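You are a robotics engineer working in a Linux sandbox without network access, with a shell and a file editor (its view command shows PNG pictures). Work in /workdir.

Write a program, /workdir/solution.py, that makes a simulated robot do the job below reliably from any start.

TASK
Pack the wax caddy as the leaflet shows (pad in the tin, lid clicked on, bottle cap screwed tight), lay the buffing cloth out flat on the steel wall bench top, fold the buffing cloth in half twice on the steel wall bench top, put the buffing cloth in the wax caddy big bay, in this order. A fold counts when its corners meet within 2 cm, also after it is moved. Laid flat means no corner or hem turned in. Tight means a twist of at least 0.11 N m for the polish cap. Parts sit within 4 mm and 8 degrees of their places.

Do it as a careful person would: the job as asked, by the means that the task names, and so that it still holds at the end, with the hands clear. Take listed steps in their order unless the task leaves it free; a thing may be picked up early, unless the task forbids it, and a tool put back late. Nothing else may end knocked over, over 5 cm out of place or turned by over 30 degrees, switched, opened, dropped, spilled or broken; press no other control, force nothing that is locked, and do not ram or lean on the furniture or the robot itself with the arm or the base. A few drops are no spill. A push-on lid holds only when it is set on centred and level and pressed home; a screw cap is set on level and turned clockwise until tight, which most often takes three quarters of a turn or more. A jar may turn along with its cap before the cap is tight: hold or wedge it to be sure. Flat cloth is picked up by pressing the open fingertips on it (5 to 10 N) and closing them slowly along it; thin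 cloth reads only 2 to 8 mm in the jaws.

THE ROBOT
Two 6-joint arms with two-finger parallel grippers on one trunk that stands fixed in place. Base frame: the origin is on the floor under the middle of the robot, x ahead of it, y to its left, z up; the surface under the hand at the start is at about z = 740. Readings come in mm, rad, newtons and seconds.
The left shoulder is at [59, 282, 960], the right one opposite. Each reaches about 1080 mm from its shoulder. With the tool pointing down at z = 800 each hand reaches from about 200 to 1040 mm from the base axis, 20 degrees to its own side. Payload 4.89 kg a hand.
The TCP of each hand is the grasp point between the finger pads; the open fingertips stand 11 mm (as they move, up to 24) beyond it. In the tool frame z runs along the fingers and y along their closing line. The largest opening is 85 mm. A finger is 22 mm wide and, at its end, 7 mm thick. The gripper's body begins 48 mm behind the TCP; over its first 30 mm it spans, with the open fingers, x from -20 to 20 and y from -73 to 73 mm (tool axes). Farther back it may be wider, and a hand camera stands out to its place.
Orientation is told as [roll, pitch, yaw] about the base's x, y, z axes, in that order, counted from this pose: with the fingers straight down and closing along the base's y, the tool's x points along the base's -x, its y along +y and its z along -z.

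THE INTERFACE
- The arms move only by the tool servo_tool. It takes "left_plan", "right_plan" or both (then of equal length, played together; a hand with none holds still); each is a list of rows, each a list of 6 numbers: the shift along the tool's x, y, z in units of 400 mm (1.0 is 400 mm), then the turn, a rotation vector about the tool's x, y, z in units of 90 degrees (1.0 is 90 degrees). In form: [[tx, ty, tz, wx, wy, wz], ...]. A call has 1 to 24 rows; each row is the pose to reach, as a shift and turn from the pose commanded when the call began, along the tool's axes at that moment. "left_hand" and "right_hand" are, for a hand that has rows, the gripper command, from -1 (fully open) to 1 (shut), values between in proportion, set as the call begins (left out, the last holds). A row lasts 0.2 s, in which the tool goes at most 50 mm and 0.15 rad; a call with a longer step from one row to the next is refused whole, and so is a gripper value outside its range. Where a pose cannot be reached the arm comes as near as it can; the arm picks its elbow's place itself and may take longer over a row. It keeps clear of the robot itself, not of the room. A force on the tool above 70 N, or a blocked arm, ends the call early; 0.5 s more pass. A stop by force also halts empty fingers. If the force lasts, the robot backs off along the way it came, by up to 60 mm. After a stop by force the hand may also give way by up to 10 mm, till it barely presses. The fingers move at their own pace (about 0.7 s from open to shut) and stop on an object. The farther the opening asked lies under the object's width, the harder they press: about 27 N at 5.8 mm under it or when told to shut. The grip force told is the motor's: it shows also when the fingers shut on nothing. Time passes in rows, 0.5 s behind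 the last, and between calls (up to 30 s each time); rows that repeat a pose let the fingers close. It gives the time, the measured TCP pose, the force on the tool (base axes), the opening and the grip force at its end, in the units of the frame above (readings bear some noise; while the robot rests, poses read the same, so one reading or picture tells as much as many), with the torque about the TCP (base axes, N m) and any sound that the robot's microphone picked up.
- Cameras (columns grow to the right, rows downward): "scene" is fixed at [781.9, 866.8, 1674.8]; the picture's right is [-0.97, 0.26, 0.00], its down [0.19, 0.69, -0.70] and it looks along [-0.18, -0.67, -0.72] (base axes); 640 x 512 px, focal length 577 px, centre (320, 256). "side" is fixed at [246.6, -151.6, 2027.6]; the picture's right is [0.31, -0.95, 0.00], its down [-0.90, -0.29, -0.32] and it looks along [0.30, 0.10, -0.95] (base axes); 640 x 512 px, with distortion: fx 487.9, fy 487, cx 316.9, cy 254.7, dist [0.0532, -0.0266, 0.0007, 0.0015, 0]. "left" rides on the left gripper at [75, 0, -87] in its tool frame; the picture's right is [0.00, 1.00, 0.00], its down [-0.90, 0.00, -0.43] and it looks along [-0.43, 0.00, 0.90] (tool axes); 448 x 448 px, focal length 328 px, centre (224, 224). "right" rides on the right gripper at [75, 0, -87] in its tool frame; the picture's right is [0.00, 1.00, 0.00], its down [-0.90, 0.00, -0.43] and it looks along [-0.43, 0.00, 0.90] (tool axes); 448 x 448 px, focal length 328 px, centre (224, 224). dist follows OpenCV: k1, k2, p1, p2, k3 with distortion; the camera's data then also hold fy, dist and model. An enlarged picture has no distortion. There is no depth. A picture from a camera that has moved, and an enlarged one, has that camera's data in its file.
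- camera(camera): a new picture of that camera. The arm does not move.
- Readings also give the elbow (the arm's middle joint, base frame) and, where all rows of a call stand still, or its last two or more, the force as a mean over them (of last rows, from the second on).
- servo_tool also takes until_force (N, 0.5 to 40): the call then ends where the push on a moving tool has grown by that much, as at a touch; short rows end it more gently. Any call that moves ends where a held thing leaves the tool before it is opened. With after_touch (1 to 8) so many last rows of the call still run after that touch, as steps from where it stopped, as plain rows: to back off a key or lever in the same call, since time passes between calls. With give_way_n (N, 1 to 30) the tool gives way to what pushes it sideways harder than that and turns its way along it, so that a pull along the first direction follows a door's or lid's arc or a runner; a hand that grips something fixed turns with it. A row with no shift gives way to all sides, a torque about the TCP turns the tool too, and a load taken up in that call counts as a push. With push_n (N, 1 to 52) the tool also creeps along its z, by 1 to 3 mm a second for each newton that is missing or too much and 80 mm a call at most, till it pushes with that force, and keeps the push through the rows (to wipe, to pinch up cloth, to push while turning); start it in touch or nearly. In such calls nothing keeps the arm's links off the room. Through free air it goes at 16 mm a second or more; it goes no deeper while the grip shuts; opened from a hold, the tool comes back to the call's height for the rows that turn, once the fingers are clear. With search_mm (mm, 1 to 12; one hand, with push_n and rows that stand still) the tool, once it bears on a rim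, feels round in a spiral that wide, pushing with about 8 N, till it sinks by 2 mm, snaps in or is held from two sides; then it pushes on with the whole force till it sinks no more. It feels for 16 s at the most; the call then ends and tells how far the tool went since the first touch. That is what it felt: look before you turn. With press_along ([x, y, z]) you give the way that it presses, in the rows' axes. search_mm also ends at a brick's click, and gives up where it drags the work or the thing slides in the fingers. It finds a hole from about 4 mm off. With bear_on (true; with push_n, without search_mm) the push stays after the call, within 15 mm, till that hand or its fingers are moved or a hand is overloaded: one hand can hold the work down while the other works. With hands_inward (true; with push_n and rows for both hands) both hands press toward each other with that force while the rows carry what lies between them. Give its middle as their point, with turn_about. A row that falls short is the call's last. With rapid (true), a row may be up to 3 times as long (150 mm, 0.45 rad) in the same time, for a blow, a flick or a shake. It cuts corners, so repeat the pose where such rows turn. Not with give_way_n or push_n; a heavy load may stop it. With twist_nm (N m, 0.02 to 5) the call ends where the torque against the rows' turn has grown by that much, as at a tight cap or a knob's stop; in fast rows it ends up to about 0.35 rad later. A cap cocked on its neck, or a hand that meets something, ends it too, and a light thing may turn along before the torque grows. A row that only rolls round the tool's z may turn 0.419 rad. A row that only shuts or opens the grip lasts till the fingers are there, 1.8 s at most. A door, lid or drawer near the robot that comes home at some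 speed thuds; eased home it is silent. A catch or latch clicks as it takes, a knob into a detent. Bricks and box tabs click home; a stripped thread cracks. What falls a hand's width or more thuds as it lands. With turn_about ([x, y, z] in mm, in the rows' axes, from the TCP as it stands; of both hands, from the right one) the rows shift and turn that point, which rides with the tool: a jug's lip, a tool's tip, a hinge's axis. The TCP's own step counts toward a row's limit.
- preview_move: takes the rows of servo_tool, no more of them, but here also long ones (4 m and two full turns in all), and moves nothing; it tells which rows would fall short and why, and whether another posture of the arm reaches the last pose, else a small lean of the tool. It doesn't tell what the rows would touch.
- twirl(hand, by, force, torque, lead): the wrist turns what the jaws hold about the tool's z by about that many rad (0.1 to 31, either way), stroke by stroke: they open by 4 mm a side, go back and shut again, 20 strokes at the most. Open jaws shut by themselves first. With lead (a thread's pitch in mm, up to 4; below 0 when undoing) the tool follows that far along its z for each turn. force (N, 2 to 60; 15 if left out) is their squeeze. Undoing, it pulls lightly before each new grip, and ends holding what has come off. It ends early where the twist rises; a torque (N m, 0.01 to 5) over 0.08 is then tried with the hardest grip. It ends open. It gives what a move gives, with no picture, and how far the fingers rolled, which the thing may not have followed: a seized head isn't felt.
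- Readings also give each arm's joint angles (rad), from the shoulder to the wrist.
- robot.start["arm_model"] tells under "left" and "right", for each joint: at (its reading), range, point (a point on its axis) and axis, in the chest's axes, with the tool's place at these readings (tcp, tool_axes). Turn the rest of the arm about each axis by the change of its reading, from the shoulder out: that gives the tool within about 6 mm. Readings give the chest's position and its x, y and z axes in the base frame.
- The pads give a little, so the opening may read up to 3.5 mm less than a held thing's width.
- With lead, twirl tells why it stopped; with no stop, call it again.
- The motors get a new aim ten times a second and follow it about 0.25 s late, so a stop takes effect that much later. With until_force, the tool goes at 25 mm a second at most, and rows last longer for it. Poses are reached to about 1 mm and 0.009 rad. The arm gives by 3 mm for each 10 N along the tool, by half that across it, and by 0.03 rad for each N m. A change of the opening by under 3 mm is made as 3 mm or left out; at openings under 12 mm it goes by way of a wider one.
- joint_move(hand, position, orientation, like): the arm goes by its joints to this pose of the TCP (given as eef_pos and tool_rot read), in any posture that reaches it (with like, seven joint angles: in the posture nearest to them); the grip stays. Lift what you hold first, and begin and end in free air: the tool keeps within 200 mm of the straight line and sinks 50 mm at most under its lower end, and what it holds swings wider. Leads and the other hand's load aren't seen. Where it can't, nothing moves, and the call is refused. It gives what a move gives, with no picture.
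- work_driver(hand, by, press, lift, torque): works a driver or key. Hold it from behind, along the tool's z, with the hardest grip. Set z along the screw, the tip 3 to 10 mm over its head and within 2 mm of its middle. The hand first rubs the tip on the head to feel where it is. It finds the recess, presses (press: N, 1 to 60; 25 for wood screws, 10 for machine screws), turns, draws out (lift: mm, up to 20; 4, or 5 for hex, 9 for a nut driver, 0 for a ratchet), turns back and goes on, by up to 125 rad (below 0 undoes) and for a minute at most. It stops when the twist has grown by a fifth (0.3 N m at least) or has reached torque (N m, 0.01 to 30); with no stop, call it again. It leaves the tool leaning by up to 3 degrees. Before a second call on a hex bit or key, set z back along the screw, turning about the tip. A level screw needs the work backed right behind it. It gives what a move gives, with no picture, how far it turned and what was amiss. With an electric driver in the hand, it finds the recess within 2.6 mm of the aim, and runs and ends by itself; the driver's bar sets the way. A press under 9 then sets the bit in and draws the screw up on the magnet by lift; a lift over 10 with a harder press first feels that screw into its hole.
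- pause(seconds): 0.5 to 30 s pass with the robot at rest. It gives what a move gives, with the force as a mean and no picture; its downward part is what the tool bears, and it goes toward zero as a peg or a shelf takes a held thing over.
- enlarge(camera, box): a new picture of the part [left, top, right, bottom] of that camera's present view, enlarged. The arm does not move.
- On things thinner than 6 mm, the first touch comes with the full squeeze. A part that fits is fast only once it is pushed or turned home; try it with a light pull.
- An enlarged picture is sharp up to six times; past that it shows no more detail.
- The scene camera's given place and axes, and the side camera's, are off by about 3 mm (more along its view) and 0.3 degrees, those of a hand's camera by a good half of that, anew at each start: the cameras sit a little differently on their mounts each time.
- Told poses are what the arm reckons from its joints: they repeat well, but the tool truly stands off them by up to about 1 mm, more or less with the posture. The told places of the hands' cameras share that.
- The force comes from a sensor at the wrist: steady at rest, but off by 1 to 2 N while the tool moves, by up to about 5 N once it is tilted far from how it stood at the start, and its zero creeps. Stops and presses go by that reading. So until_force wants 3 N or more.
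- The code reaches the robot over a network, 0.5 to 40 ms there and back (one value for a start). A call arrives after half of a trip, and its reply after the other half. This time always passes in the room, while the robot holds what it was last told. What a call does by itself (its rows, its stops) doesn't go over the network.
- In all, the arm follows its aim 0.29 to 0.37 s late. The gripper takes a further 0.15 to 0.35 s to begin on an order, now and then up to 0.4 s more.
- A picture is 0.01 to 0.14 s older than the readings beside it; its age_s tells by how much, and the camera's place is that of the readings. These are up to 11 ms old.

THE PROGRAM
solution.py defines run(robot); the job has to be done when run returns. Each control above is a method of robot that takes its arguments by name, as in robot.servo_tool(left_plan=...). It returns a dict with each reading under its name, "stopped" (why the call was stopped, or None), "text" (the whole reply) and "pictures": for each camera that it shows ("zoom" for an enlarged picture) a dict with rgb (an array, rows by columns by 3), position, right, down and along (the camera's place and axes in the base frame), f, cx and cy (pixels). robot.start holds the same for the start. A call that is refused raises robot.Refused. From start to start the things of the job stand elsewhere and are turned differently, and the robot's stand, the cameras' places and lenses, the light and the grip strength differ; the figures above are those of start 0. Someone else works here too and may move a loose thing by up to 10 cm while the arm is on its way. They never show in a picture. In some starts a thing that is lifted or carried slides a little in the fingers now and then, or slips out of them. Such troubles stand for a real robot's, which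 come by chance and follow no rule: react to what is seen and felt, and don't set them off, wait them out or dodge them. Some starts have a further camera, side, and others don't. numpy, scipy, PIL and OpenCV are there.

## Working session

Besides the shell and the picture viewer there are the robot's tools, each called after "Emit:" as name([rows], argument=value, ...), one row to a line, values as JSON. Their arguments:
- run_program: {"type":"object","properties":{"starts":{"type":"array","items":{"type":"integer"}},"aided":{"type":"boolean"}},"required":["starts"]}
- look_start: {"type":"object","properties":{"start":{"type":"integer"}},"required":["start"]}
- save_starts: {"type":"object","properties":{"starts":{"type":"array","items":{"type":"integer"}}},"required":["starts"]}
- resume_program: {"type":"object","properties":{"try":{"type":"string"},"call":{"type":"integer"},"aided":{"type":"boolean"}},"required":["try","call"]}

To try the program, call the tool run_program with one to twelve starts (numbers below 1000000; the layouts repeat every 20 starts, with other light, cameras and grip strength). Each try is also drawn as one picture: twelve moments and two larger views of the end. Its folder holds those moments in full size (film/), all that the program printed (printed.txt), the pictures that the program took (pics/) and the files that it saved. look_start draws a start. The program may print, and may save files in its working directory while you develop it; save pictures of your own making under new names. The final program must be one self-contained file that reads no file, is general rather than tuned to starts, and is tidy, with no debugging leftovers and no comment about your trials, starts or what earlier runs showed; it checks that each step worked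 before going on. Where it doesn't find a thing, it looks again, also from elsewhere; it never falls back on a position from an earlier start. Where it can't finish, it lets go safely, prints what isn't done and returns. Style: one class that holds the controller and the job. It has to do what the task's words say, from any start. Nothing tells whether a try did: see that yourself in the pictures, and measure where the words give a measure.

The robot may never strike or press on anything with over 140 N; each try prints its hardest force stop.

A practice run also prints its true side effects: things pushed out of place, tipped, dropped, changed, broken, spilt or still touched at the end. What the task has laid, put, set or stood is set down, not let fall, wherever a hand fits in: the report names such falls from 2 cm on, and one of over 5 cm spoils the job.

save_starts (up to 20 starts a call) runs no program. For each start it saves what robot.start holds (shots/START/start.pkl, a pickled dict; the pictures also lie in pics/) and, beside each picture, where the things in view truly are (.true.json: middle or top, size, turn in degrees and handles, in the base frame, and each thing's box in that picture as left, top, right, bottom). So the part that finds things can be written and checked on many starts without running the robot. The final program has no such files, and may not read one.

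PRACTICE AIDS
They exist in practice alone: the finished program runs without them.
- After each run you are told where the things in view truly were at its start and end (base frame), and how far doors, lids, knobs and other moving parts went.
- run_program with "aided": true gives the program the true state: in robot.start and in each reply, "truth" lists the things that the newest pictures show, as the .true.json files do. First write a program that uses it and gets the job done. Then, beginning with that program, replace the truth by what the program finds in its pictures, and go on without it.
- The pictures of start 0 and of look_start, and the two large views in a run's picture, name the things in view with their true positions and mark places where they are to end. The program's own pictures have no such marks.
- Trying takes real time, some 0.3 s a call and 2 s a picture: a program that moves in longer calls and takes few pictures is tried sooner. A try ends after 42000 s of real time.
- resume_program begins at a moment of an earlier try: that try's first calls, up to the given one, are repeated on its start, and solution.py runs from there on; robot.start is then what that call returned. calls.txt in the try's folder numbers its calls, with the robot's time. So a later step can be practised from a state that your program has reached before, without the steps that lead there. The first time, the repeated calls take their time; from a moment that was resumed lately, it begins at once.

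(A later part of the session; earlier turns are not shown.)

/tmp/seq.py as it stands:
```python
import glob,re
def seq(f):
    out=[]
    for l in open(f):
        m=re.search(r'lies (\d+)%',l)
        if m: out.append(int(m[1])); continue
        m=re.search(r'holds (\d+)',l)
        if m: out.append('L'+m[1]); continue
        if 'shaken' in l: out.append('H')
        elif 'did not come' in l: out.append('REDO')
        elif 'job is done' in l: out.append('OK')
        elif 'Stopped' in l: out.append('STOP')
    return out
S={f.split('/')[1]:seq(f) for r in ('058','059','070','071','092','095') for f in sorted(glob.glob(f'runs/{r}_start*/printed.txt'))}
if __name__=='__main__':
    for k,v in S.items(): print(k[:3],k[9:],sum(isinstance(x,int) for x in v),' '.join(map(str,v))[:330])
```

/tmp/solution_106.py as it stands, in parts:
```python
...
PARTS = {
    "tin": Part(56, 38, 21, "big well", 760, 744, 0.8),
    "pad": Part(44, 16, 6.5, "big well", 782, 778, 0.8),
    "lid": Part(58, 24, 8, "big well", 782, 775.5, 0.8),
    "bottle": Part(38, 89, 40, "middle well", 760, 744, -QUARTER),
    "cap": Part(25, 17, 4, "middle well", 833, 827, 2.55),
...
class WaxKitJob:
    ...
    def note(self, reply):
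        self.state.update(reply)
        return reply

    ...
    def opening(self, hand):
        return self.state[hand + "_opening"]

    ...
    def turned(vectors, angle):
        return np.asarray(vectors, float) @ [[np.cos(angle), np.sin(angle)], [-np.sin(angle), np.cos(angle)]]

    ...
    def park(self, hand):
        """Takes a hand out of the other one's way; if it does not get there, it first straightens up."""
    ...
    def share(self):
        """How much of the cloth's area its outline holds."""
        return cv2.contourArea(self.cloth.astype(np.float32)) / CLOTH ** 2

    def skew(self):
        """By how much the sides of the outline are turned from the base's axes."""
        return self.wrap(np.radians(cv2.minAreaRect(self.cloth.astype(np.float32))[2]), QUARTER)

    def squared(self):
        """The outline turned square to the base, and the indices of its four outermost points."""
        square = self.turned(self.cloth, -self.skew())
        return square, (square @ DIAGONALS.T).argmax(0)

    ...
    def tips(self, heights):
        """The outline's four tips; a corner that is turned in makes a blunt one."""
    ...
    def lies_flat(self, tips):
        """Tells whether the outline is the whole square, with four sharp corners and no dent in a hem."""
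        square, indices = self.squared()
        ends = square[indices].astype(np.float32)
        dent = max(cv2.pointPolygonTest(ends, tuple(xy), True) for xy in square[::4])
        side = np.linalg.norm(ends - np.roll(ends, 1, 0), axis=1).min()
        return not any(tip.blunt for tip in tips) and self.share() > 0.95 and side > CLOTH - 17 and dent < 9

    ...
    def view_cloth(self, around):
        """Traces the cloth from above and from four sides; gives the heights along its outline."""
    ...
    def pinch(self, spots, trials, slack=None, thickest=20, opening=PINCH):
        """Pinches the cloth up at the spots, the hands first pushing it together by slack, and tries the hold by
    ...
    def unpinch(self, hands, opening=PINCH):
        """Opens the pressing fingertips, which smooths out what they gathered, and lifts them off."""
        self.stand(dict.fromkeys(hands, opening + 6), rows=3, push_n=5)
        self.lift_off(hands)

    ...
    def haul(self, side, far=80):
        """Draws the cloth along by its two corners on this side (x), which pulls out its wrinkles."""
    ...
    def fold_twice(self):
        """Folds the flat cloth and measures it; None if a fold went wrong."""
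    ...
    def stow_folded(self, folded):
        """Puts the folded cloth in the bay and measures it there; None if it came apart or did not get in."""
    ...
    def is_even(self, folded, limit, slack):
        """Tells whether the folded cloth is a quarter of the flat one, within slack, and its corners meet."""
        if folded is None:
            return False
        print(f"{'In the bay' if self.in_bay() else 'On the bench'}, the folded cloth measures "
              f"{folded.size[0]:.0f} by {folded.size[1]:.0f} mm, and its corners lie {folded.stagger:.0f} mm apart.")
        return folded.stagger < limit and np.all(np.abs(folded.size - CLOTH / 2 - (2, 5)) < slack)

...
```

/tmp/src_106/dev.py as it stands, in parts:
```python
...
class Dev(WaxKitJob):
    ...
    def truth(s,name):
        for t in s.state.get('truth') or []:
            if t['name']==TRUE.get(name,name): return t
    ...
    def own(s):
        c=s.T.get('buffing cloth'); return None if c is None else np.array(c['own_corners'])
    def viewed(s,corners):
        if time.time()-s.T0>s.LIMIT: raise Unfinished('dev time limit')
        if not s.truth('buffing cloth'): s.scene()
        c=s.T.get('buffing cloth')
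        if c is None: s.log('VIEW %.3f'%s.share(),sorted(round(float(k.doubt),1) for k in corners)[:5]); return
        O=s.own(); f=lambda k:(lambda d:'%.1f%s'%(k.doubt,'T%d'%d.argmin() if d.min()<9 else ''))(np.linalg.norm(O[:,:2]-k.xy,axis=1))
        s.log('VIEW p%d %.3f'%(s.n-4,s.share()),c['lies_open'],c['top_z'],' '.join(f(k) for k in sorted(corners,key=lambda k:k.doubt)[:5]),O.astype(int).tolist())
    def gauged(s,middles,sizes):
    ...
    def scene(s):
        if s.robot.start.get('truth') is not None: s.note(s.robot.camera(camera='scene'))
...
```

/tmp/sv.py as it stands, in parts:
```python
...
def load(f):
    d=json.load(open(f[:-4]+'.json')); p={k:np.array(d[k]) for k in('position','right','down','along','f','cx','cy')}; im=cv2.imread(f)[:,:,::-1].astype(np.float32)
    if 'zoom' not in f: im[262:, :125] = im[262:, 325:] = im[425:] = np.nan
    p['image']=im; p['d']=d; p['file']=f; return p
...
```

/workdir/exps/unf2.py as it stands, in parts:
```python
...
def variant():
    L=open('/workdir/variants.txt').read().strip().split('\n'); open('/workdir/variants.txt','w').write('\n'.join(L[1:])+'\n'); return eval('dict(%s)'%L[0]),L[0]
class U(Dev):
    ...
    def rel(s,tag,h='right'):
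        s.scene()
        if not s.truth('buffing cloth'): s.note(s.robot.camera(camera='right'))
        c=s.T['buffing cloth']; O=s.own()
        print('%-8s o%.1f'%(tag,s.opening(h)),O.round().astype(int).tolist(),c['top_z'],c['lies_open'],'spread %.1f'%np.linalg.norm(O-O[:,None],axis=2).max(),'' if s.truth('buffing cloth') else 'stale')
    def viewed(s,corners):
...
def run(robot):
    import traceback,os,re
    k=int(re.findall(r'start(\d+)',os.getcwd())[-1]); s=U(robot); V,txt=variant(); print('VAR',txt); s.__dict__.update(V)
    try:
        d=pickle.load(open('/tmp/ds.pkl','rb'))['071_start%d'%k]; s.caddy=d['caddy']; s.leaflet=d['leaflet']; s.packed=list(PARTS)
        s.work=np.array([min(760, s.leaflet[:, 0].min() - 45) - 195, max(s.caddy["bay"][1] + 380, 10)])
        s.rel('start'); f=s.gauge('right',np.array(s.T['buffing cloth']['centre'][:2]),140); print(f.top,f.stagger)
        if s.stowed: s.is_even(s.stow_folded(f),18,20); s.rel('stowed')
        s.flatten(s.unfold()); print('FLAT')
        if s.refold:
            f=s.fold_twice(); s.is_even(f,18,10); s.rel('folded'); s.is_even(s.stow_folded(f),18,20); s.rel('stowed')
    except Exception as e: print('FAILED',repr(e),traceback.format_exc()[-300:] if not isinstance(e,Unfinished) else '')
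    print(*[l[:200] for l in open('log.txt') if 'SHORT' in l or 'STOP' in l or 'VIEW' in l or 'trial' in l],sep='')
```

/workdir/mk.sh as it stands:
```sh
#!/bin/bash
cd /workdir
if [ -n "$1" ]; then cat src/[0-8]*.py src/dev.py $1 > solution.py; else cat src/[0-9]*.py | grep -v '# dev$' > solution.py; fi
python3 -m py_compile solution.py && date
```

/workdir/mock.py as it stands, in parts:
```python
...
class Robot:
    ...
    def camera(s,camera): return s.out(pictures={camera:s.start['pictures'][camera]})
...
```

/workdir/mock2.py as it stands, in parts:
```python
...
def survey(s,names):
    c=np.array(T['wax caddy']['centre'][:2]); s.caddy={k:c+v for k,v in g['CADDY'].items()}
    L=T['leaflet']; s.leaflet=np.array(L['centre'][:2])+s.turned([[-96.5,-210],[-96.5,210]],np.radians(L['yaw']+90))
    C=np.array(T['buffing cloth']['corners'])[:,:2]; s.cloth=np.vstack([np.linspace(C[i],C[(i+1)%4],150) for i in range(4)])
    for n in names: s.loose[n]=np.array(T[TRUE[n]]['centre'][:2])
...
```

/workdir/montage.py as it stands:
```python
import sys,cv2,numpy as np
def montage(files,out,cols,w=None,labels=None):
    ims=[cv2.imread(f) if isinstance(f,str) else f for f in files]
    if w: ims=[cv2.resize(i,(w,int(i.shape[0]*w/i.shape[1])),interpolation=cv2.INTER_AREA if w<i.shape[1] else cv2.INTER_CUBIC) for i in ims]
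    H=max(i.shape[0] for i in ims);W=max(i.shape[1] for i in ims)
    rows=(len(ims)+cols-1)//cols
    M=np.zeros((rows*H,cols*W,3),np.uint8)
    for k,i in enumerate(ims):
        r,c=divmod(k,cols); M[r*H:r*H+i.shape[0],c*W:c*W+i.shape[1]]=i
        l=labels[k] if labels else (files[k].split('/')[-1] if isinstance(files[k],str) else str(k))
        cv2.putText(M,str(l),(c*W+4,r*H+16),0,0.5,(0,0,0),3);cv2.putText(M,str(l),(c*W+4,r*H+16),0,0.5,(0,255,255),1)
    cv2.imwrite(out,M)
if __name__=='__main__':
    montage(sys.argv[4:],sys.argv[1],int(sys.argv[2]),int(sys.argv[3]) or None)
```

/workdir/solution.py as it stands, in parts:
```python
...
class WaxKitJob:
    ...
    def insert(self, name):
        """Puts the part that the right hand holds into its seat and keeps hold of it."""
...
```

```bash
cd /workdir && cmp solution.py /tmp/solution_106.py && echo same && cat > /tmp/r106.py <<'E'
import numpy as np
C={224:[[519,-254,745],[524,-264,753],[526,-252,748],[520,-254,747]],
225:[[615,-307,745],[616,-325,753],[618,-310,749],[614,-312,749]],
226:[[521,-297,747],[518,-300,746],[519,-297,745],[517,-313,750]],
227:[[666,-361,746],[669,-364,745],[665,-370,750],[670,-361,748]],
228:[[502,-225,747],[503,-229,745],[502,-231,750],[501,-224,748]],
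229:[[556,-356,745],[559,-366,755],[559,-355,748],[557,-355,746]],
231:[[569,-397,745],[570,-408,754],[572,-397,748],[570,-398,747]],
232:[[620,-359,756],[622,-351,749],[626,-347,749],[625,-350,745]],
233:[[616,-306,747],[621,-312,750],[623,-303,748],[618,-305,748]],
234:[[532,-298,748],[535,-300,745],[530,-304,757],[536,-295,752]],
235:[[623,-350,749],[625,-349,746],[627,-355,752],[631,-346,751]]}
for k,c in C.items():
    c=np.array(c,float); print(k,'3D %.1f'%np.linalg.norm(c-c[:,None],axis=2).max(),'2D %.1f'%np.linalg.norm((c-c[:,None])[...,:2],axis=2).max(),np.ptp(c,axis=0))
# part offsets from their wells: bay, tin, bottle, brush, pad, lid, cap
P={224:((592,-330),-90,(742,-263),(742,-339),(741,-406),(742,-264)),225:((694,-379),-90,(845,-311),(842,-388),(844,-454),(844,-312)),
226:((593,-371),-91,(746,-306),(743,-384),(741,-450),(746,-304)),227:((742,-431),-90,(892,-365),(891,-440),(891,-507),(893,-366)),
228:((591,-280),-90,(739,-212),(740,-291),(740,-356),(738,-211)),229:((637,-428),-90,(787,-362),(786,-437),(785,-504),(785,-362)),
231:((641,-475),-90,(792,-409),(791,-484),(790,-550),(793,-408)),232:((690,-432),-90,(839,-366),(839,-441),(839,-507),(839,-368)),
233:((689,-382),-90,(838,-316),(837,-392),(838,-458),(836,-317)),234:((591,-381),-90,(739,-313),(741,-391),(740,-457),(739,-313)),
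235:((692,-430),-90,(839,-361),(842,-440),(842,-505),(838,-361))}
for k,(b,y,t,bo,br,p) in P.items():
    a=np.radians(y+90); R=np.array([[np.cos(a),np.sin(a)],[-np.sin(a),np.cos(a)]]); W=np.array(b)+np.array([(149,67),(149,-10.5),(149,-75)])@R
    print(k,np.linalg.norm(np.array([t,bo,br])-W,axis=1).round(1),'pad',round(float(np.linalg.norm(np.subtract(p,t))),1))
E
python3 /tmp/r106.py; sed -i "s/'092','095')/'092','095','106')/" /tmp/seq.py; python3 - <<'E'
import sys; sys.path.insert(0,'/tmp')
import os; os.chdir('/workdir')
from seq import S
print(' '.join(map(str,S['106_start230'])))
E
grep -h "measures" runs/106_start230/printed.txt
```

```text
same
224 3D 13.7 2D 12.2 [ 7. 12.  8.]
225 3D 19.7 2D 18.0 [ 4. 18.  8.]
226 3D 16.9 2D 16.5 [ 4. 16.  5.]
227 3D 10.5 2D 10.3 [5. 9. 5.]
228 3D 7.3 2D 7.1 [2. 7. 5.]
229 3D 14.5 2D 11.2 [ 3. 11. 10.]
231 3D 14.2 2D 11.2 [ 3. 11.  9.]
232 3D 15.1 2D 13.4 [ 6. 12. 11.]
233 3D 9.4 2D 9.2 [7. 9. 3.]
234 3D 13.6 2D 10.8 [ 6.  9. 12.]
235 3D 9.9 2D 9.8 [8. 9. 6.]
224 [1.  1.8 1. ] pad 1.0
225 [2.2 1.8 1. ] pad 1.4
226 [2.9 1.2 1.4] pad 2.0
227 [1.4 1.5 1. ] pad 1.4
228 [1.4 0.5 1. ] pad 1.4
229 [1.4 1.5 1.4] pad 2.0
231 [2.2 1.8 0. ] pad 1.4
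232 [1.  1.5 0. ] pad 2.0
233 [1.  1.1 1. ] pad 2.2
234 [1.4 1.1 1. ] pad 0.0
235 [2.8 1.1 1. ] pad 1.0
30 H 44 42 L193 50 51 L277 40 H 22 H 40 L244 31 32 15 H 27 L294 32 32 29 L269 40 42 42 H 35 33 L315 32 L176 71 L159 70 H 41 L181 31 L190 90 93 91 95 92 92 91 95 L197 72 94 94 84 90 94 83 94 93 L202 81 92 95 83 90 85 91 85 82 L203 92 94 94 91 95 91 95 90 90 91 94 L190 84 93 93 89 93 89 89 89 89 89 89 L181 85 93 95 91 95 91 95 95 91 95 L205 94 96 96 92 95 90 94 STOP
```

View /workdir/runs/106_start230/film.png

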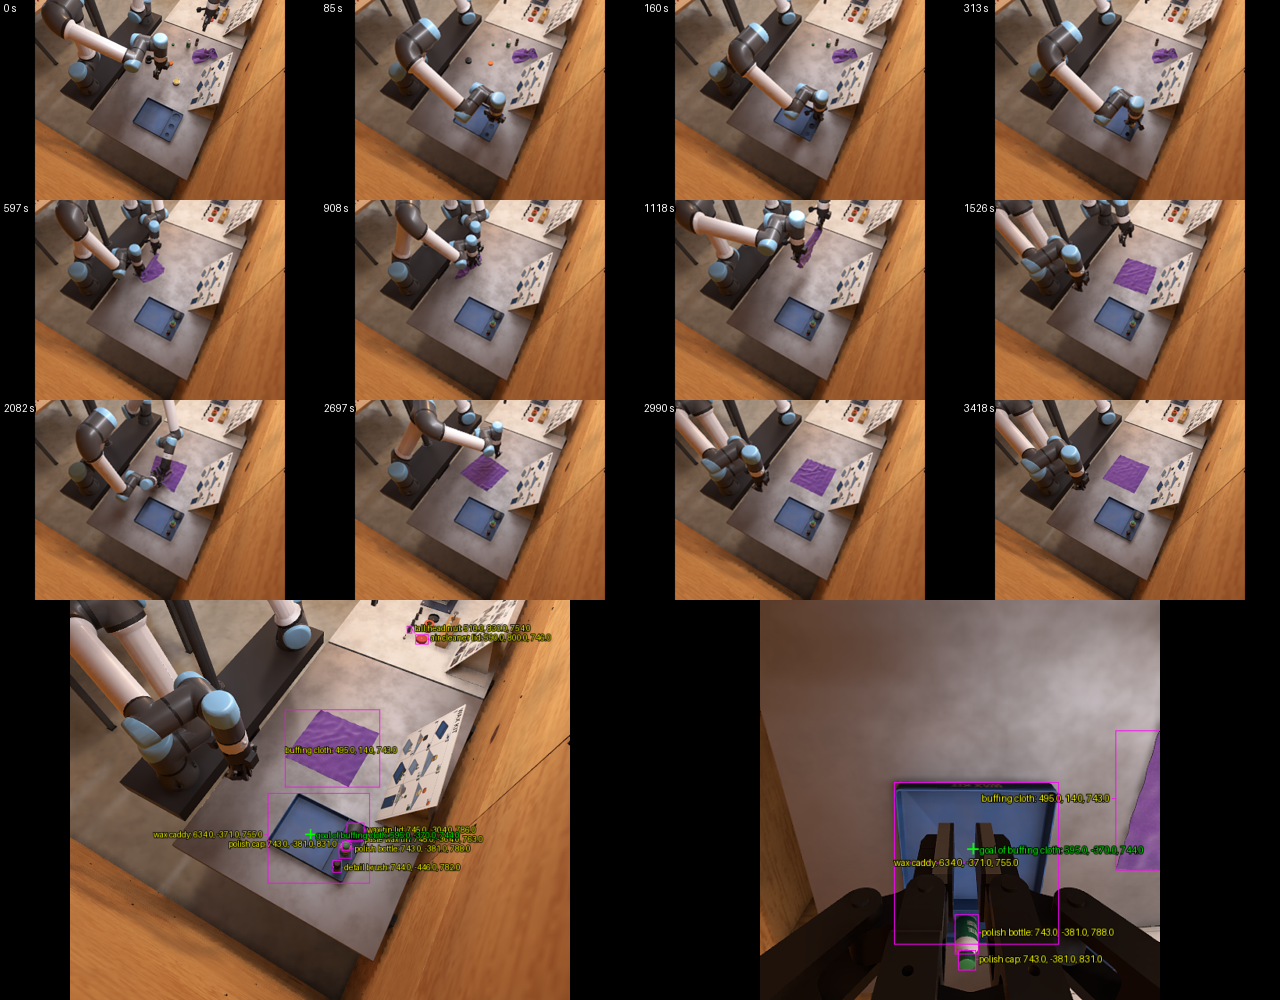

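```bash
cd /workdir && python3 /tmp/ds.py 106 && echo && python3 /tmp/ears.py 230 | cut -c1-130
```

```text
106_start224 4; 106_start225 5; 106_start226 16; 106_start227 4; 106_start228 4; 106_start229 4; 106_start230 76; 106_start231 5; 106_start232 25; 106_start233 2; 106_start234 7; 106_start235 8; 
230 21 0.900 side 254 dent 4 ['8', '32', '10', '30B'] [-0.  5.  2.  7.]  skew 3
230 22 0.928 side 264 dent 3 ['4', '27', '6', '30B'] [-1.  6.  0.  7.]  skew 1
230 23 0.907 side 265 dent 4 ['6', '29', '8', '23B'] [-1.  5.  1.  6.]  skew 4
230 24 0.950 side 271 dent -0 ['8', '30', '7', '15B'] [2. 6. 1. 4.]  skew 3
230 25 0.919 side 262 dent 9 ['4', '34B', '7', '14B'] [-0. 10.  1.  3.]  skew 6
230 26 0.921 side 258 dent 0 ['9', '31B', '8', '14B'] [-1.  9.  2.  3.]  skew 4
230 27 0.914 side 262 dent 0 ['7', '29', '7', '14B'] [-1.  8.  1.  3.]  skew 4
230 28 0.946 side 274 dent -0 ['6', '25', '8', '12'] [-1.  7.  2.  2.]  skew 2
230 30 0.941 side 278 dent 2 ['5', '25', '8', '11'] [1. 7. 1. 1.]  skew 1
230 32 0.937 side 276 dent 2 ['9', '27', '7', '9'] [1. 8. 0. 0.]  skew -1
230 34 0.934 side 275 dent 2 ['16', '15', '7', '8'] [6. 3. 1. 0.]  skew 25
230 36 0.922 side 275 dent 5 ['9', '10', '35', '8'] [-1.  5. 11.  1.]  skew 1
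230 37 0.947 side 270 dent 1 ['6', '10', '35B', '6'] [-1.  5. 10.  1.]  skew 3
230 39 0.898 side 245 dent 7 ['6', '2', '58', '7'] [-0. -1. 13.  2.]  skew 7
230 41 0.913 side 254 dent 0 ['7', '7', '45', '7'] [-1.  3.  8.  2.]  skew 9
230 43 0.919 side 260 dent 3 ['9', '26', '5', '21'] [1. 7. 1. 3.]  skew -3
230 44 0.941 side 273 dent 3 ['4', '24', '3', '19'] [0. 7. 0. 1.]  skew -4
230 45 0.945 side 273 dent 1 ['4', '26', '3', '11'] [-1.  6. -0.  1.]  skew -3
230 46 0.911 side 262 dent 1 ['8', '32', '4', '11'] [1. 9. 0. 1.]  skew -4
230 47 0.949 side 279 dent 1 ['3', '22', '4', '11'] [-0.  8.  0.  1.]  skew -4
230 48 0.911 side 263 dent 2 ['5', '30', '4', '10'] [-1.  8.  0.  1.]  skew -5
230 49 0.948 side 276 dent 1 ['4', '23', '5', '11'] [-0.  7.  1.  1.]  skew -5
230 50 0.904 side 258 dent 4 ['6', '32', '4', '11'] [-1.  7.  0.  1.]  skew -5
230 51 0.909 side 252 dent 2 ['14', '29', '4', '11'] [-0.  9.  1.  1.]  skew -4
230 52 0.943 side 267 dent 0 ['12', '23', '4', '12'] [-0.  7.  1.  1.]  skew -6
230 54 0.935 side 270 dent 4 ['5', '27', '3', '18'] [-1.  9. -0.  0.]  skew -11
230 55 0.889 side 259 dent 3 ['2', '33', '3', '16'] [-0.  9. -0.  0.]  skew -12
230 56 0.934 side 271 dent 4 ['5', '26', '4', '18'] [ 0.  9. -1.  1.]  skew -13
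230 57 0.894 side 268 dent 2 ['2', '25', '3', '15'] [-0.  7. -1.  0.]  skew -13
230 58 0.893 side 266 dent 2 ['2', '28', '2', '15'] [-0.  8. -1.  0.]  skew -13
230 59 0.892 side 265 dent 2 ['2', '28', '2', '14'] [-0.  8. -1. -0.]  skew -13
230 61 0.932 side 278 dent 1 ['5', '26', '8', '7'] [ 1.  9.  2. -1.]  skew -1
230 62 0.952 side 280 dent 0 ['9', '28', '7', '6'] [4. 9. 1. 1.]  skew -0
230 63 0.913 side 267 dent 1 ['9', '32', '7', '4'] [3. 8. 1. 0.]  skew -1
230 64 0.951 side 279 dent 0 ['6', '24', '6', '5'] [2. 8. 1. 1.]  skew -2
230 65 0.912 side 266 dent 1 ['9', '30', '5', '5'] [2. 7. 0. 1.]  skew -2
230 66 0.947 side 277 dent 1 ['7', '23', '5', '5'] [3. 8. 0. 1.]  skew -3
230 67 0.953 side 279 dent 1 ['7', '25', '5', '5'] [3. 7. 1. 1.]  skew -3
230 68 0.908 side 264 dent 5 ['10', '31', '6', '6'] [3. 8. 1. 1.]  skew -4
230 69 0.947 side 277 dent 1 ['7', '24', '6', '5'] [3. 8. 1. 1.]  skew -4
230 70 0.940 side 269 dent -0 ['4', '28', '8', '8'] [0. 9. 1. 2.]  skew 0
230 71 0.955 side 278 dent 0 ['2', '25', '6', '5'] [-1.  8.  1.  0.]  skew 1
230 72 0.962 side 279 dent 0 ['4', '25', '6', '7'] [1. 7. 1. 1.]  skew 1
230 73 0.953 side 278 dent 0 ['4', '22', '5', '5'] [-0.  7.  1.  0.]  skew -1
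230 74 0.899 side 250 dent 8 ['8', '40', '6', '6'] [-1. 10.  1.  1.]  skew 2
230 75 0.944 side 273 dent 0 ['2', '26', '5', '7'] [-1.  9.  1.  2.]  skew 0
```

View /workdir/m1.png

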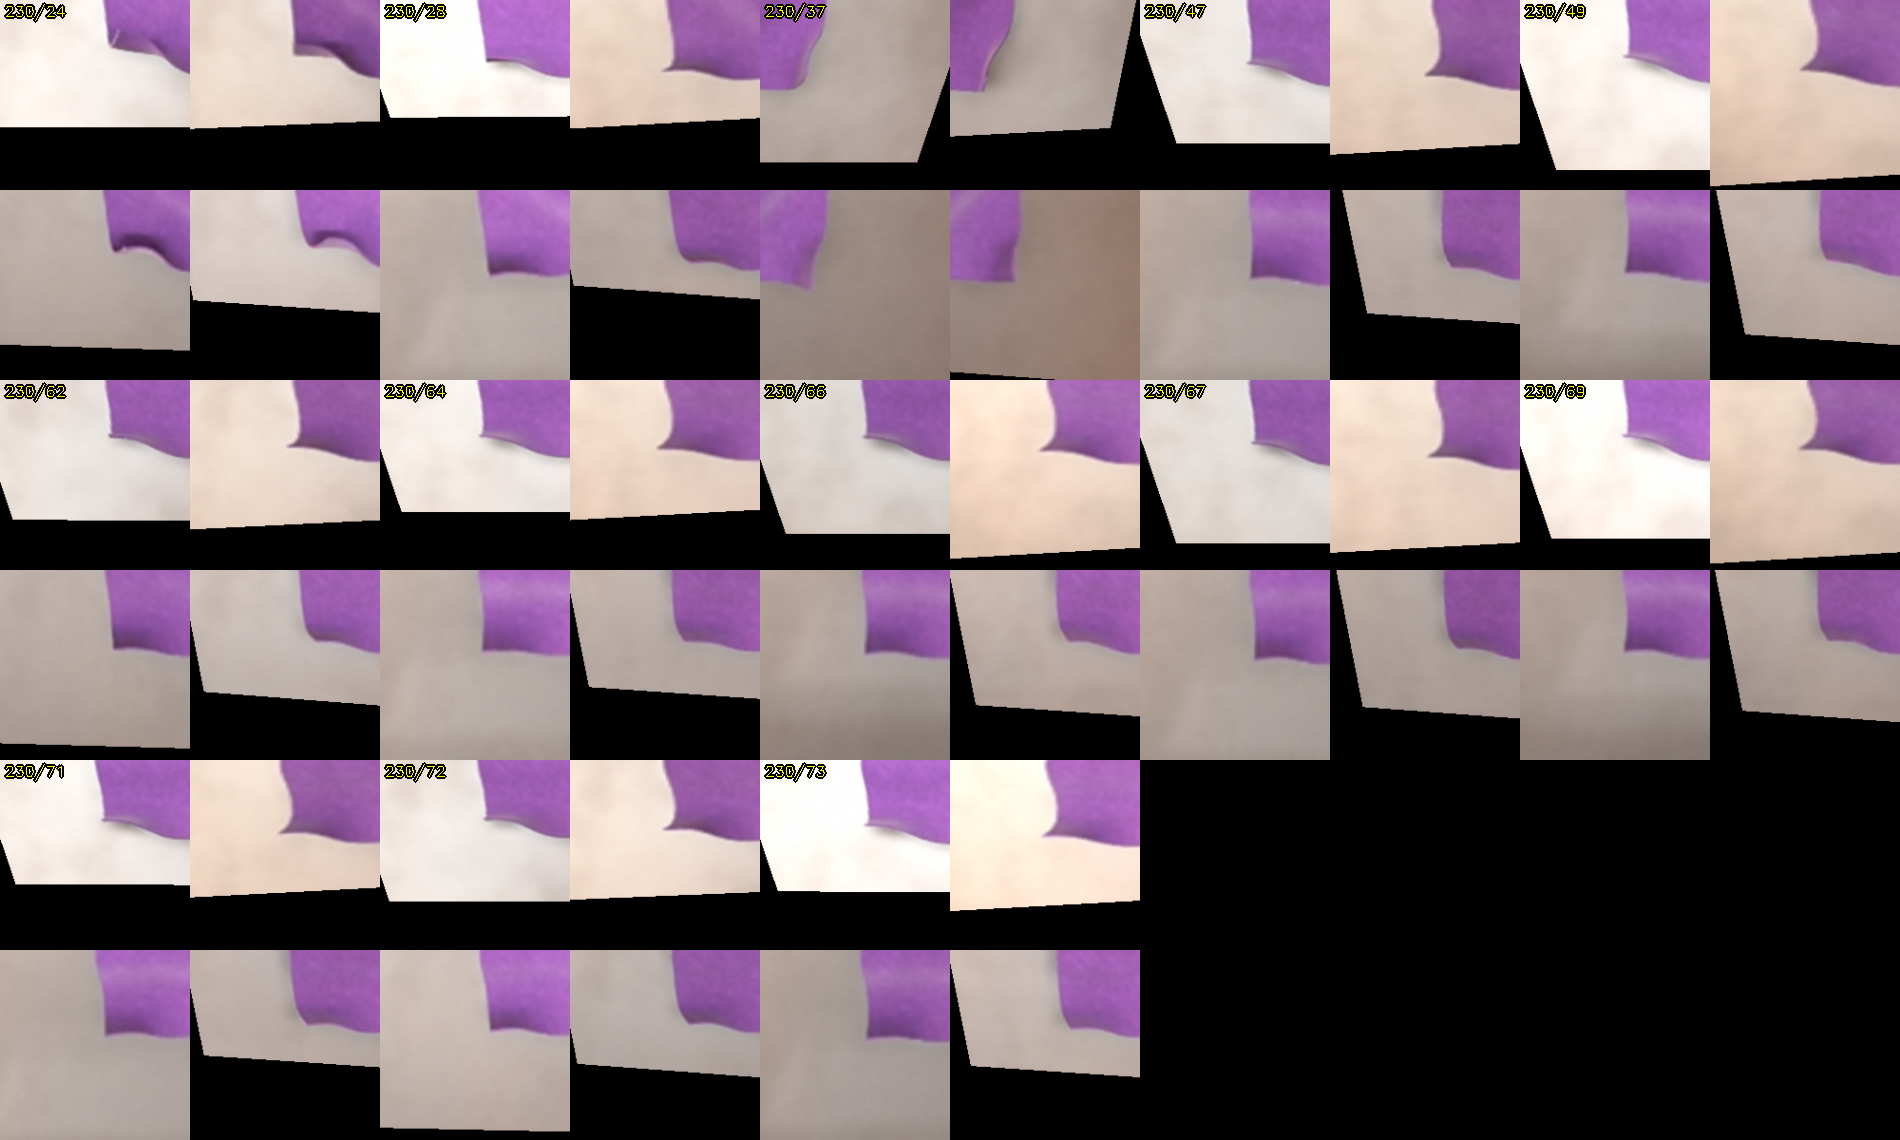

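```bash
cd /workdir && python3 /tmp/dec.py 0.05 0.88 230:0:22 226:0:12 2>&1 | tail -3
```

```text
32
```

View /workdir/m1.png

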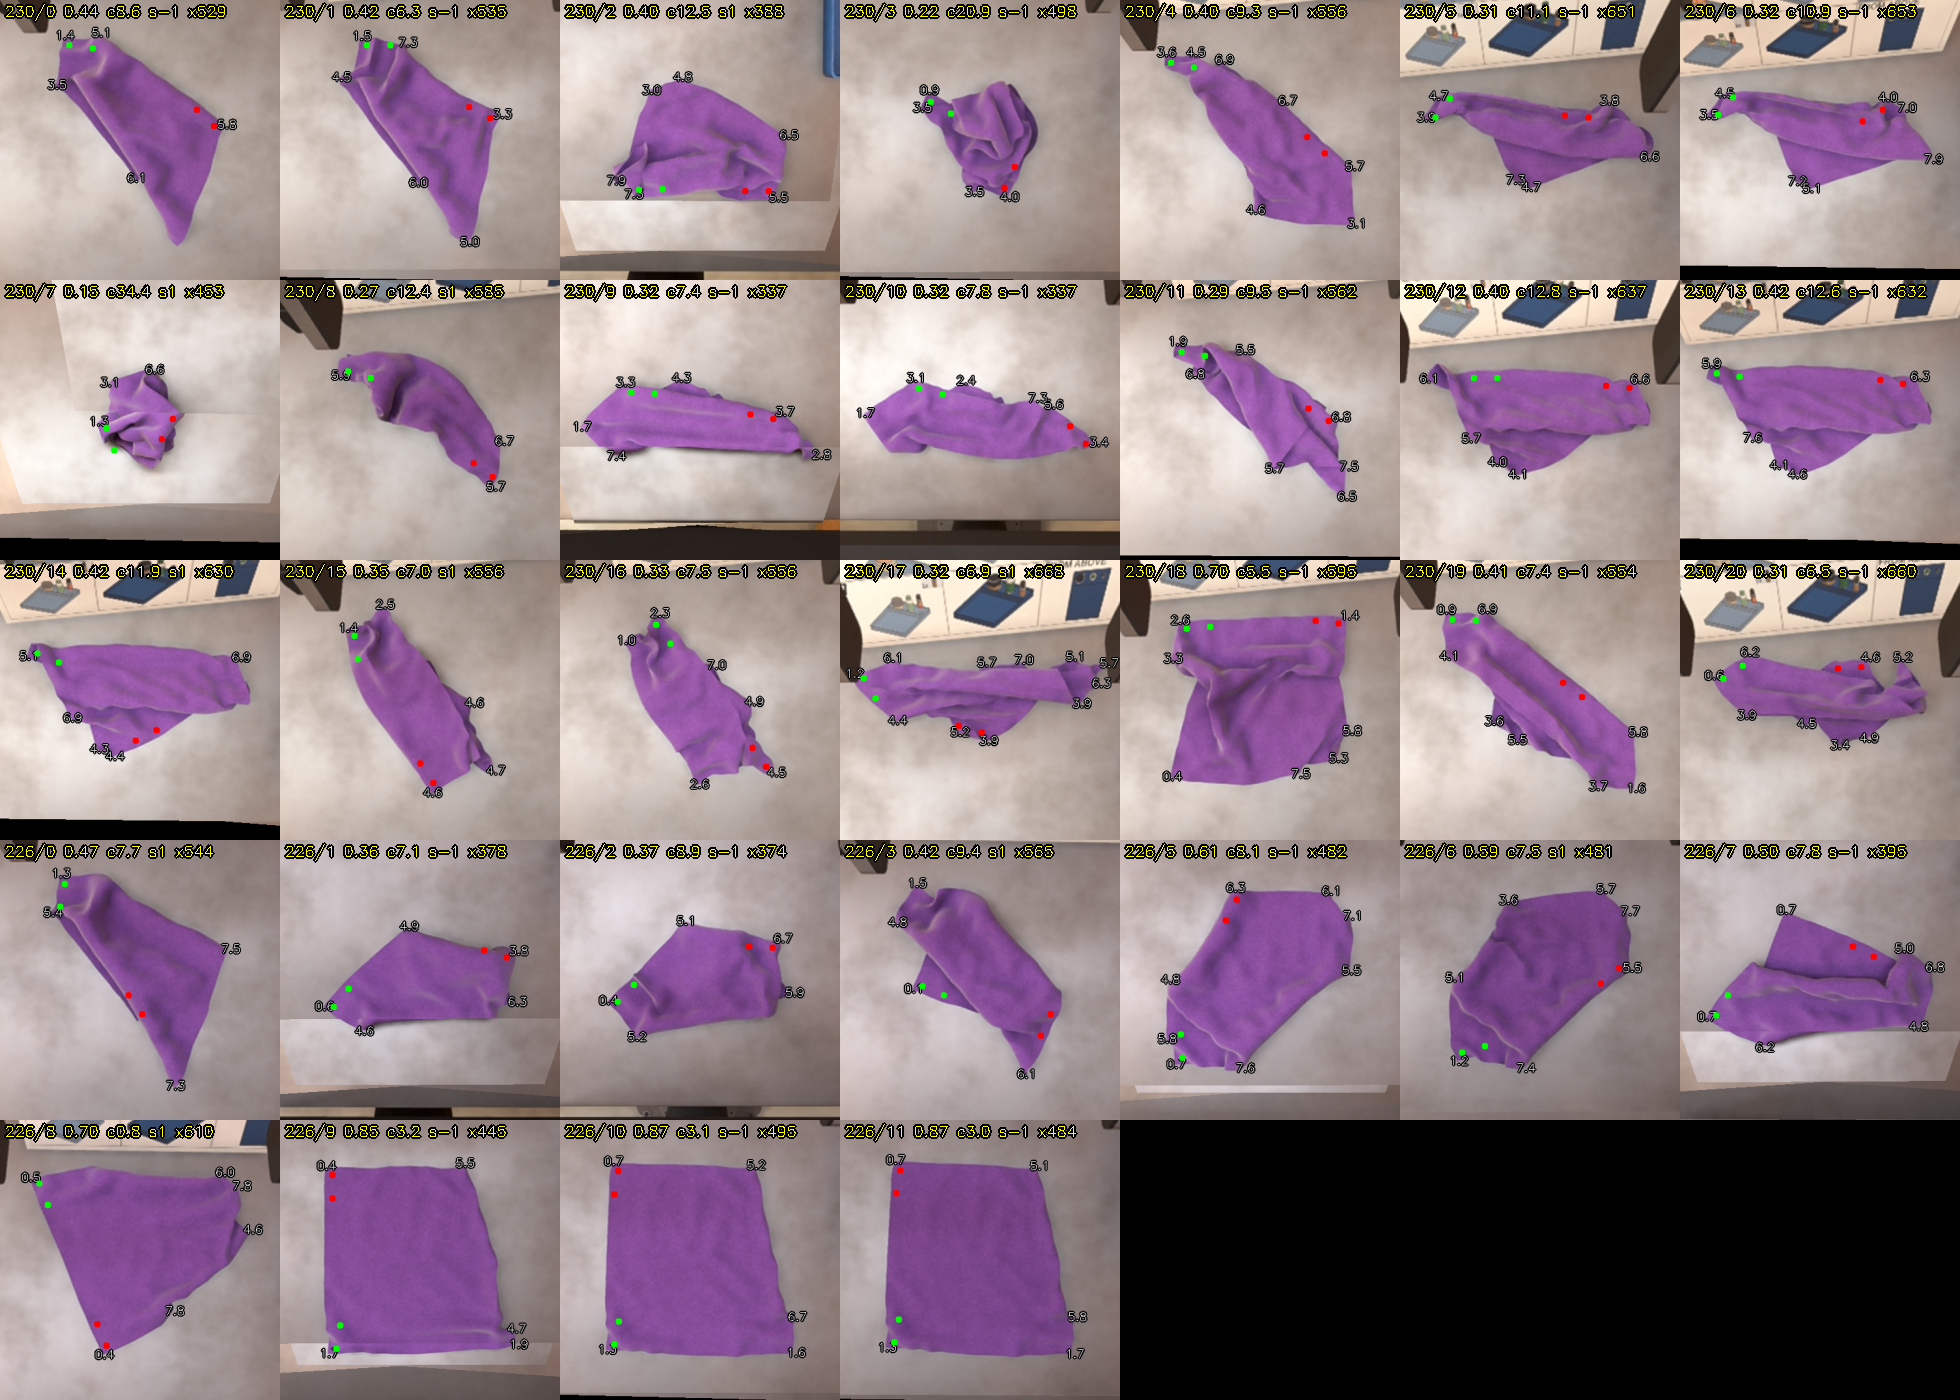

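```bash
cd /workdir && python3 - <<'E'
import pickle
D=pickle.load(open('/tmp/ds.pkl','rb'))['106_start230']['R']
for i in (6,7,28,30,32): print(i,D[i]['ids'])
E
head -3 runs/106_start230/calls.txt | cut -c1-200; a=$(python3 -c "
import pickle;D=pickle.load(open('/tmp/ds.pkl','rb'))['106_start230']['R'];print(D[6]['ids'][-1],D[7]['ids'][0])"); set -- $a; awk -v a=$1 -v b=$2 '$1+0>=a && $1+0<=b' runs/106_start230/calls.txt | cut -c1-170; grep -l -i "thud\|left the tool" runs/106_start*/calls.txt
```

```text
6 [499, 501, 503, 505, 507]
7 [528, 530, 532, 534, 536]
28 [1082, 1084, 1086, 1088, 1090]
30 [1136, 1138, 1140, 1142, 1144]
32 [1222, 1224, 1226, 1228, 1230]
1 1.6 s servo_tool
2 3.4 s servo_tool
3 3.4 s camera
507 830.9 s servo_tool
508 831.0 s enlarge
509 833.4 s servo_tool
510 834.6 s servo_tool
511 835.8 s servo_tool
512 837.2 s servo_tool
513 843.0 s servo_tool
514 844.4 s servo_tool
515 846.0 s servo_tool
516 849.0 s servo_tool
517 852.2 s servo_tool
518 854.8 s servo_tool
519 856.2 s servo_tool
520 857.4 s servo_tool
521 858.6 s servo_tool
522 860.4 s servo_tool
523 862.0 s servo_tool
524 863.2 s servo_tool
525 865.6 s servo_tool
526 867.6 s servo_tool
527 867.6 s enlarge
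528 869.4 s servo_tool
```

```bash
cd /workdir && sed -n 1143,1147p runs/106_start230/calls.txt && cat > exps/ear2.py <<'E'
import pickle
def variant():
    L=open('/workdir/variants.txt').read().strip().split('\n'); open('/workdir/variants.txt','w').write('\n'.join(L[1:])+'\n'); return eval('dict(%s)'%L[0]),L[0]
class U(Dev):
    fold=1; pinches=(); hauls=()
    def rel(s,tag,h='left'):
        s.scene()
        if not s.truth('buffing cloth'): s.note(s.robot.camera(camera=h))
        c=s.T['buffing cloth']; O=s.own()
        print('%-8s o%.1f'%(tag,s.opening(h)),O.round().astype(int).tolist(),c['top_z'],c['lies_open'],'spread %.1f'%np.linalg.norm(O-O[:,None],axis=2).max(),'' if s.truth('buffing cloth') else 'stale')
    def look(s,tag):
        h=s.view_cloth(s.cloth.mean(0)); t=list(s.tips(h)); print(tag,'%.3f'%s.share(),['%.0f%s'%(x.flaw,'B'*int(x.blunt)) for x in t],s.lies_flat(t)); s.rel(tag); return t
def run(robot):
    import traceback,os,re
    k=int(re.findall(r'start(\d+)',os.getcwd())[-1]); s=U(robot); V,txt=variant(); print('VAR',txt); s.__dict__.update(V)
    try:
        d=pickle.load(open('/tmp/ds.pkl','rb'))['106_start%d'%k]; s.caddy=d['caddy']; s.leaflet=d['leaflet']; s.packed=list(PARTS); s.cloth=d['R'][30]['cloth']
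        s.work=np.array([min(760, s.leaflet[:, 0].min() - 45) - 195, max(s.caddy["bay"][1] + 380, 10)])
        s.rel('start')
        for u,v,ang,g in s.pinches:
            square,ix=s.squared(); c=s.cloth[ix[1]]; s.park('right')
            s.pinch({'left':(c+s.turned([u,-v],s.skew()),s.skew()+ang)},[],opening=g); s.unpinch(['left'],g); s.look('pinched')
        for side in s.hauls: s.haul(side); s.look('hauled')
        if s.fold:
            f=s.fold_twice(); s.is_even(f,18,10); s.rel('folded','right')
            if f is not None: s.is_even(s.stow_folded(f),18,20); s.rel('stowed','right')
    except Exception as e: print('FAILED',repr(e),traceback.format_exc()[-300:] if not isinstance(e,Unfinished) else '')
    print(*[l[:200] for l in open('log.txt') if 'SHORT' in l or 'STOP' in l or 'true' in l or 'caught' in l],sep='')
E
printf 'fold=1\n' > variants.txt; ./mk.sh exps/ear2.py
```

```text
1143 1777.6 s enlarge
1144 1779.1 s servo_tool
1145 1779.1 s enlarge
1146 1780.5 s servo_tool
1147 1780.5 s enlarge
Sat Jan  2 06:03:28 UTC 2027
```

Emit:
resume_program(try="106_start230", call=1145, aided=true)

```text
start 230: the program ran to its end; ended at 1896 s after 80 calls; force stops 0; side effects: none; picture: runs/107_start230/film.png
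truly, at the start (base frame, mm): paste wax tin middle [609.0, -40.0, 759.0], turned -131.0 degrees; polish bottle middle [535.0, 363.0, 784.0], turned 156.0 degrees; detail brush middle [593.0, 415.0, 778.0], turned -92.0 degrees; applicator pad middle [482.0, 114.0, 748.0], turned 45.0 degrees; wax tin lid middle [302.0, 46.0, 752.0], turned 41.0 degrees; polish cap middle [406.0, 316.0, 748.0], turned -37.0 degrees; buffing cloth middle [716.0, 343.0, 755.0], its own corners [[739.0, 416.0, 741.0], [818.0, 358.0, 762.0], [643.0, 236.0, 741.0], [666.0, 417.0, 741.0]], 31% lying open; steel wall bench top top [580.0, -45.0, 740.0], turned -90.0 degrees; wax caddy big bay top [591.0, -380.0, 744.0], turned -90.0 degrees; wax caddy middle [630.0, -380.0, 755.0], turned -90.0 degrees; leaflet middle [863.0, 0.0, 873.0], turned -84.0 degrees
truly, at the end (base frame, mm): paste wax tin middle [745.0, -304.0, 763.0], turned 25.0 degrees; polish bottle middle [743.0, -381.0, 788.0], turned 136.0 degrees; detail brush middle [744.0, -446.0, 782.0], turned -93.0 degrees; applicator pad middle [745.0, -303.0, 786.0], turned -166.0 degrees; wax tin lid middle [745.0, -304.0, 786.0], turned 177.0 degrees; polish cap middle [743.0, -381.0, 831.0], turned -5.0 degrees; buffing cloth middle [588.0, -372.0, 750.0], its own corners [[516.0, -315.0, 755.0], [519.0, -300.0, 748.0], [520.0, -295.0, 749.0], [517.0, -304.0, 749.0]], 25% lying open; steel wall bench top top [580.0, -45.0, 740.0], turned -90.0 degrees; wax caddy big bay top [595.0, -370.0, 744.0], turned -90.0 degrees; wax caddy middle [634.0, -371.0, 755.0], turned -90.0 degrees; wing nut middle [510.0, 770.0, 750.0], turned -90.0 degrees; tall head nut middle [510.0, 830.0, 754.0], turned -90.0 degrees; air cleaner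 lid middle [590.0, 800.0, 746.0], turned -90.0 degrees
VAR fold=1
start    o85.2 [[425, -111, 741], [709, -96, 741], [701, 180, 741], [439, 169, 760]] 760.0 0.92 spread 401.1 
On the bench, the folded cloth measures 150 by 153 mm, and its corners lie 11 mm apart.
folded   o85.2 [[594, 115, 750], [595, 109, 741], [600, 109, 742], [594, 113, 743]] 764.0 0.25 spread 11.7 
In the bay, the folded cloth measures 153 by 155 mm, and its corners lie 26 mm apart.
stowed   o85.2 [[516, -315, 755], [519, -300, 748], [520, -295, 749], [517, -304, 749]] 772.0 0.25 spread 21.3 
[  91 1812.7]    true [[383.0, 116.0, 746.0], [676.0, 118.0, 746.0], [680.0, 119.0, 748.0], [405.0, 113.0, 763.0]] 763.0
[ 111 1818.2]    true [[382.0, 112.0, 746.0], [676.0, 119.0, 746.0], [680.0, 120.0, 748.0], [405.0, 109.0, 763.0]] 791.0
[ 117 1819.6]    true [[382.0, 112.0, 746.0], [676.0, 119.0, 746.0], [680.0, 120.0, 748.0], [405.0, 109.0, 763.0]] 791.0
[ 164 1830.8] caught | l [390.6, 91.0, 768.5] F[-2.4, -2.1, 0.4] o3.2 g3.0 | r [404.6, -30.1, 776.7] F[-1.3, -1.3, 3.2] o2.8 g7.8  
[ 164 1830.8]    true [[396.0, 119.0, 763.0], [675.0, 119.0, 746.0], [679.0, 120.0, 748.0], [406.0, 115.0, 767.0]] 770.0
[ 177 1834.4]    true [[365.0, 118.0, 835.0], [596.0, 108.0, 746.0], [600.0, 108.0, 748.0], [381.0, 112.0, 839.0]] 845.0
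[ 194 1838.5]    true [[454.0, 115.0, 890.0], [593.0, 109.0, 746.0], [596.0, 110.0, 749.0], [470.0, 108.0, 885.0]] 899.0
[ 211 1842.4]    true [[520.0, 114.0, 863.0], [593.0, 109.0, 746.0], [597.0, 110.0, 749.0], [534.0, 109.0, 852.0]] 869.0
[ 222 1845.0]    true [[556.0, 113.0, 816.0], [593.0, 109.0, 746.0], [597.0, 110.0, 749.0], [565.0, 110.0, 804.0]] 819.0
[ 228 1846.5]    true [[590.0, 113.0, 770.0], [594.0, 108.0, 749.0], [598.0, 108.0, 753.0], [592.0, 109.0, 758.0]] 773.0
[ 285 1874.8]    true [[583.0, 105.0, 749.0], [587.0, 101.0, 741.0], [592.0, 101.0, 742.0], [585.0, 104.0, 743.0]] 780.0
[ 325 1882.4]    true [[518.0, -317.0, 755.0], [520.0, -302.0, 747.0], [522.0, -297.0, 749.0], [519.0, -306.0, 749.0]] 781.0
```

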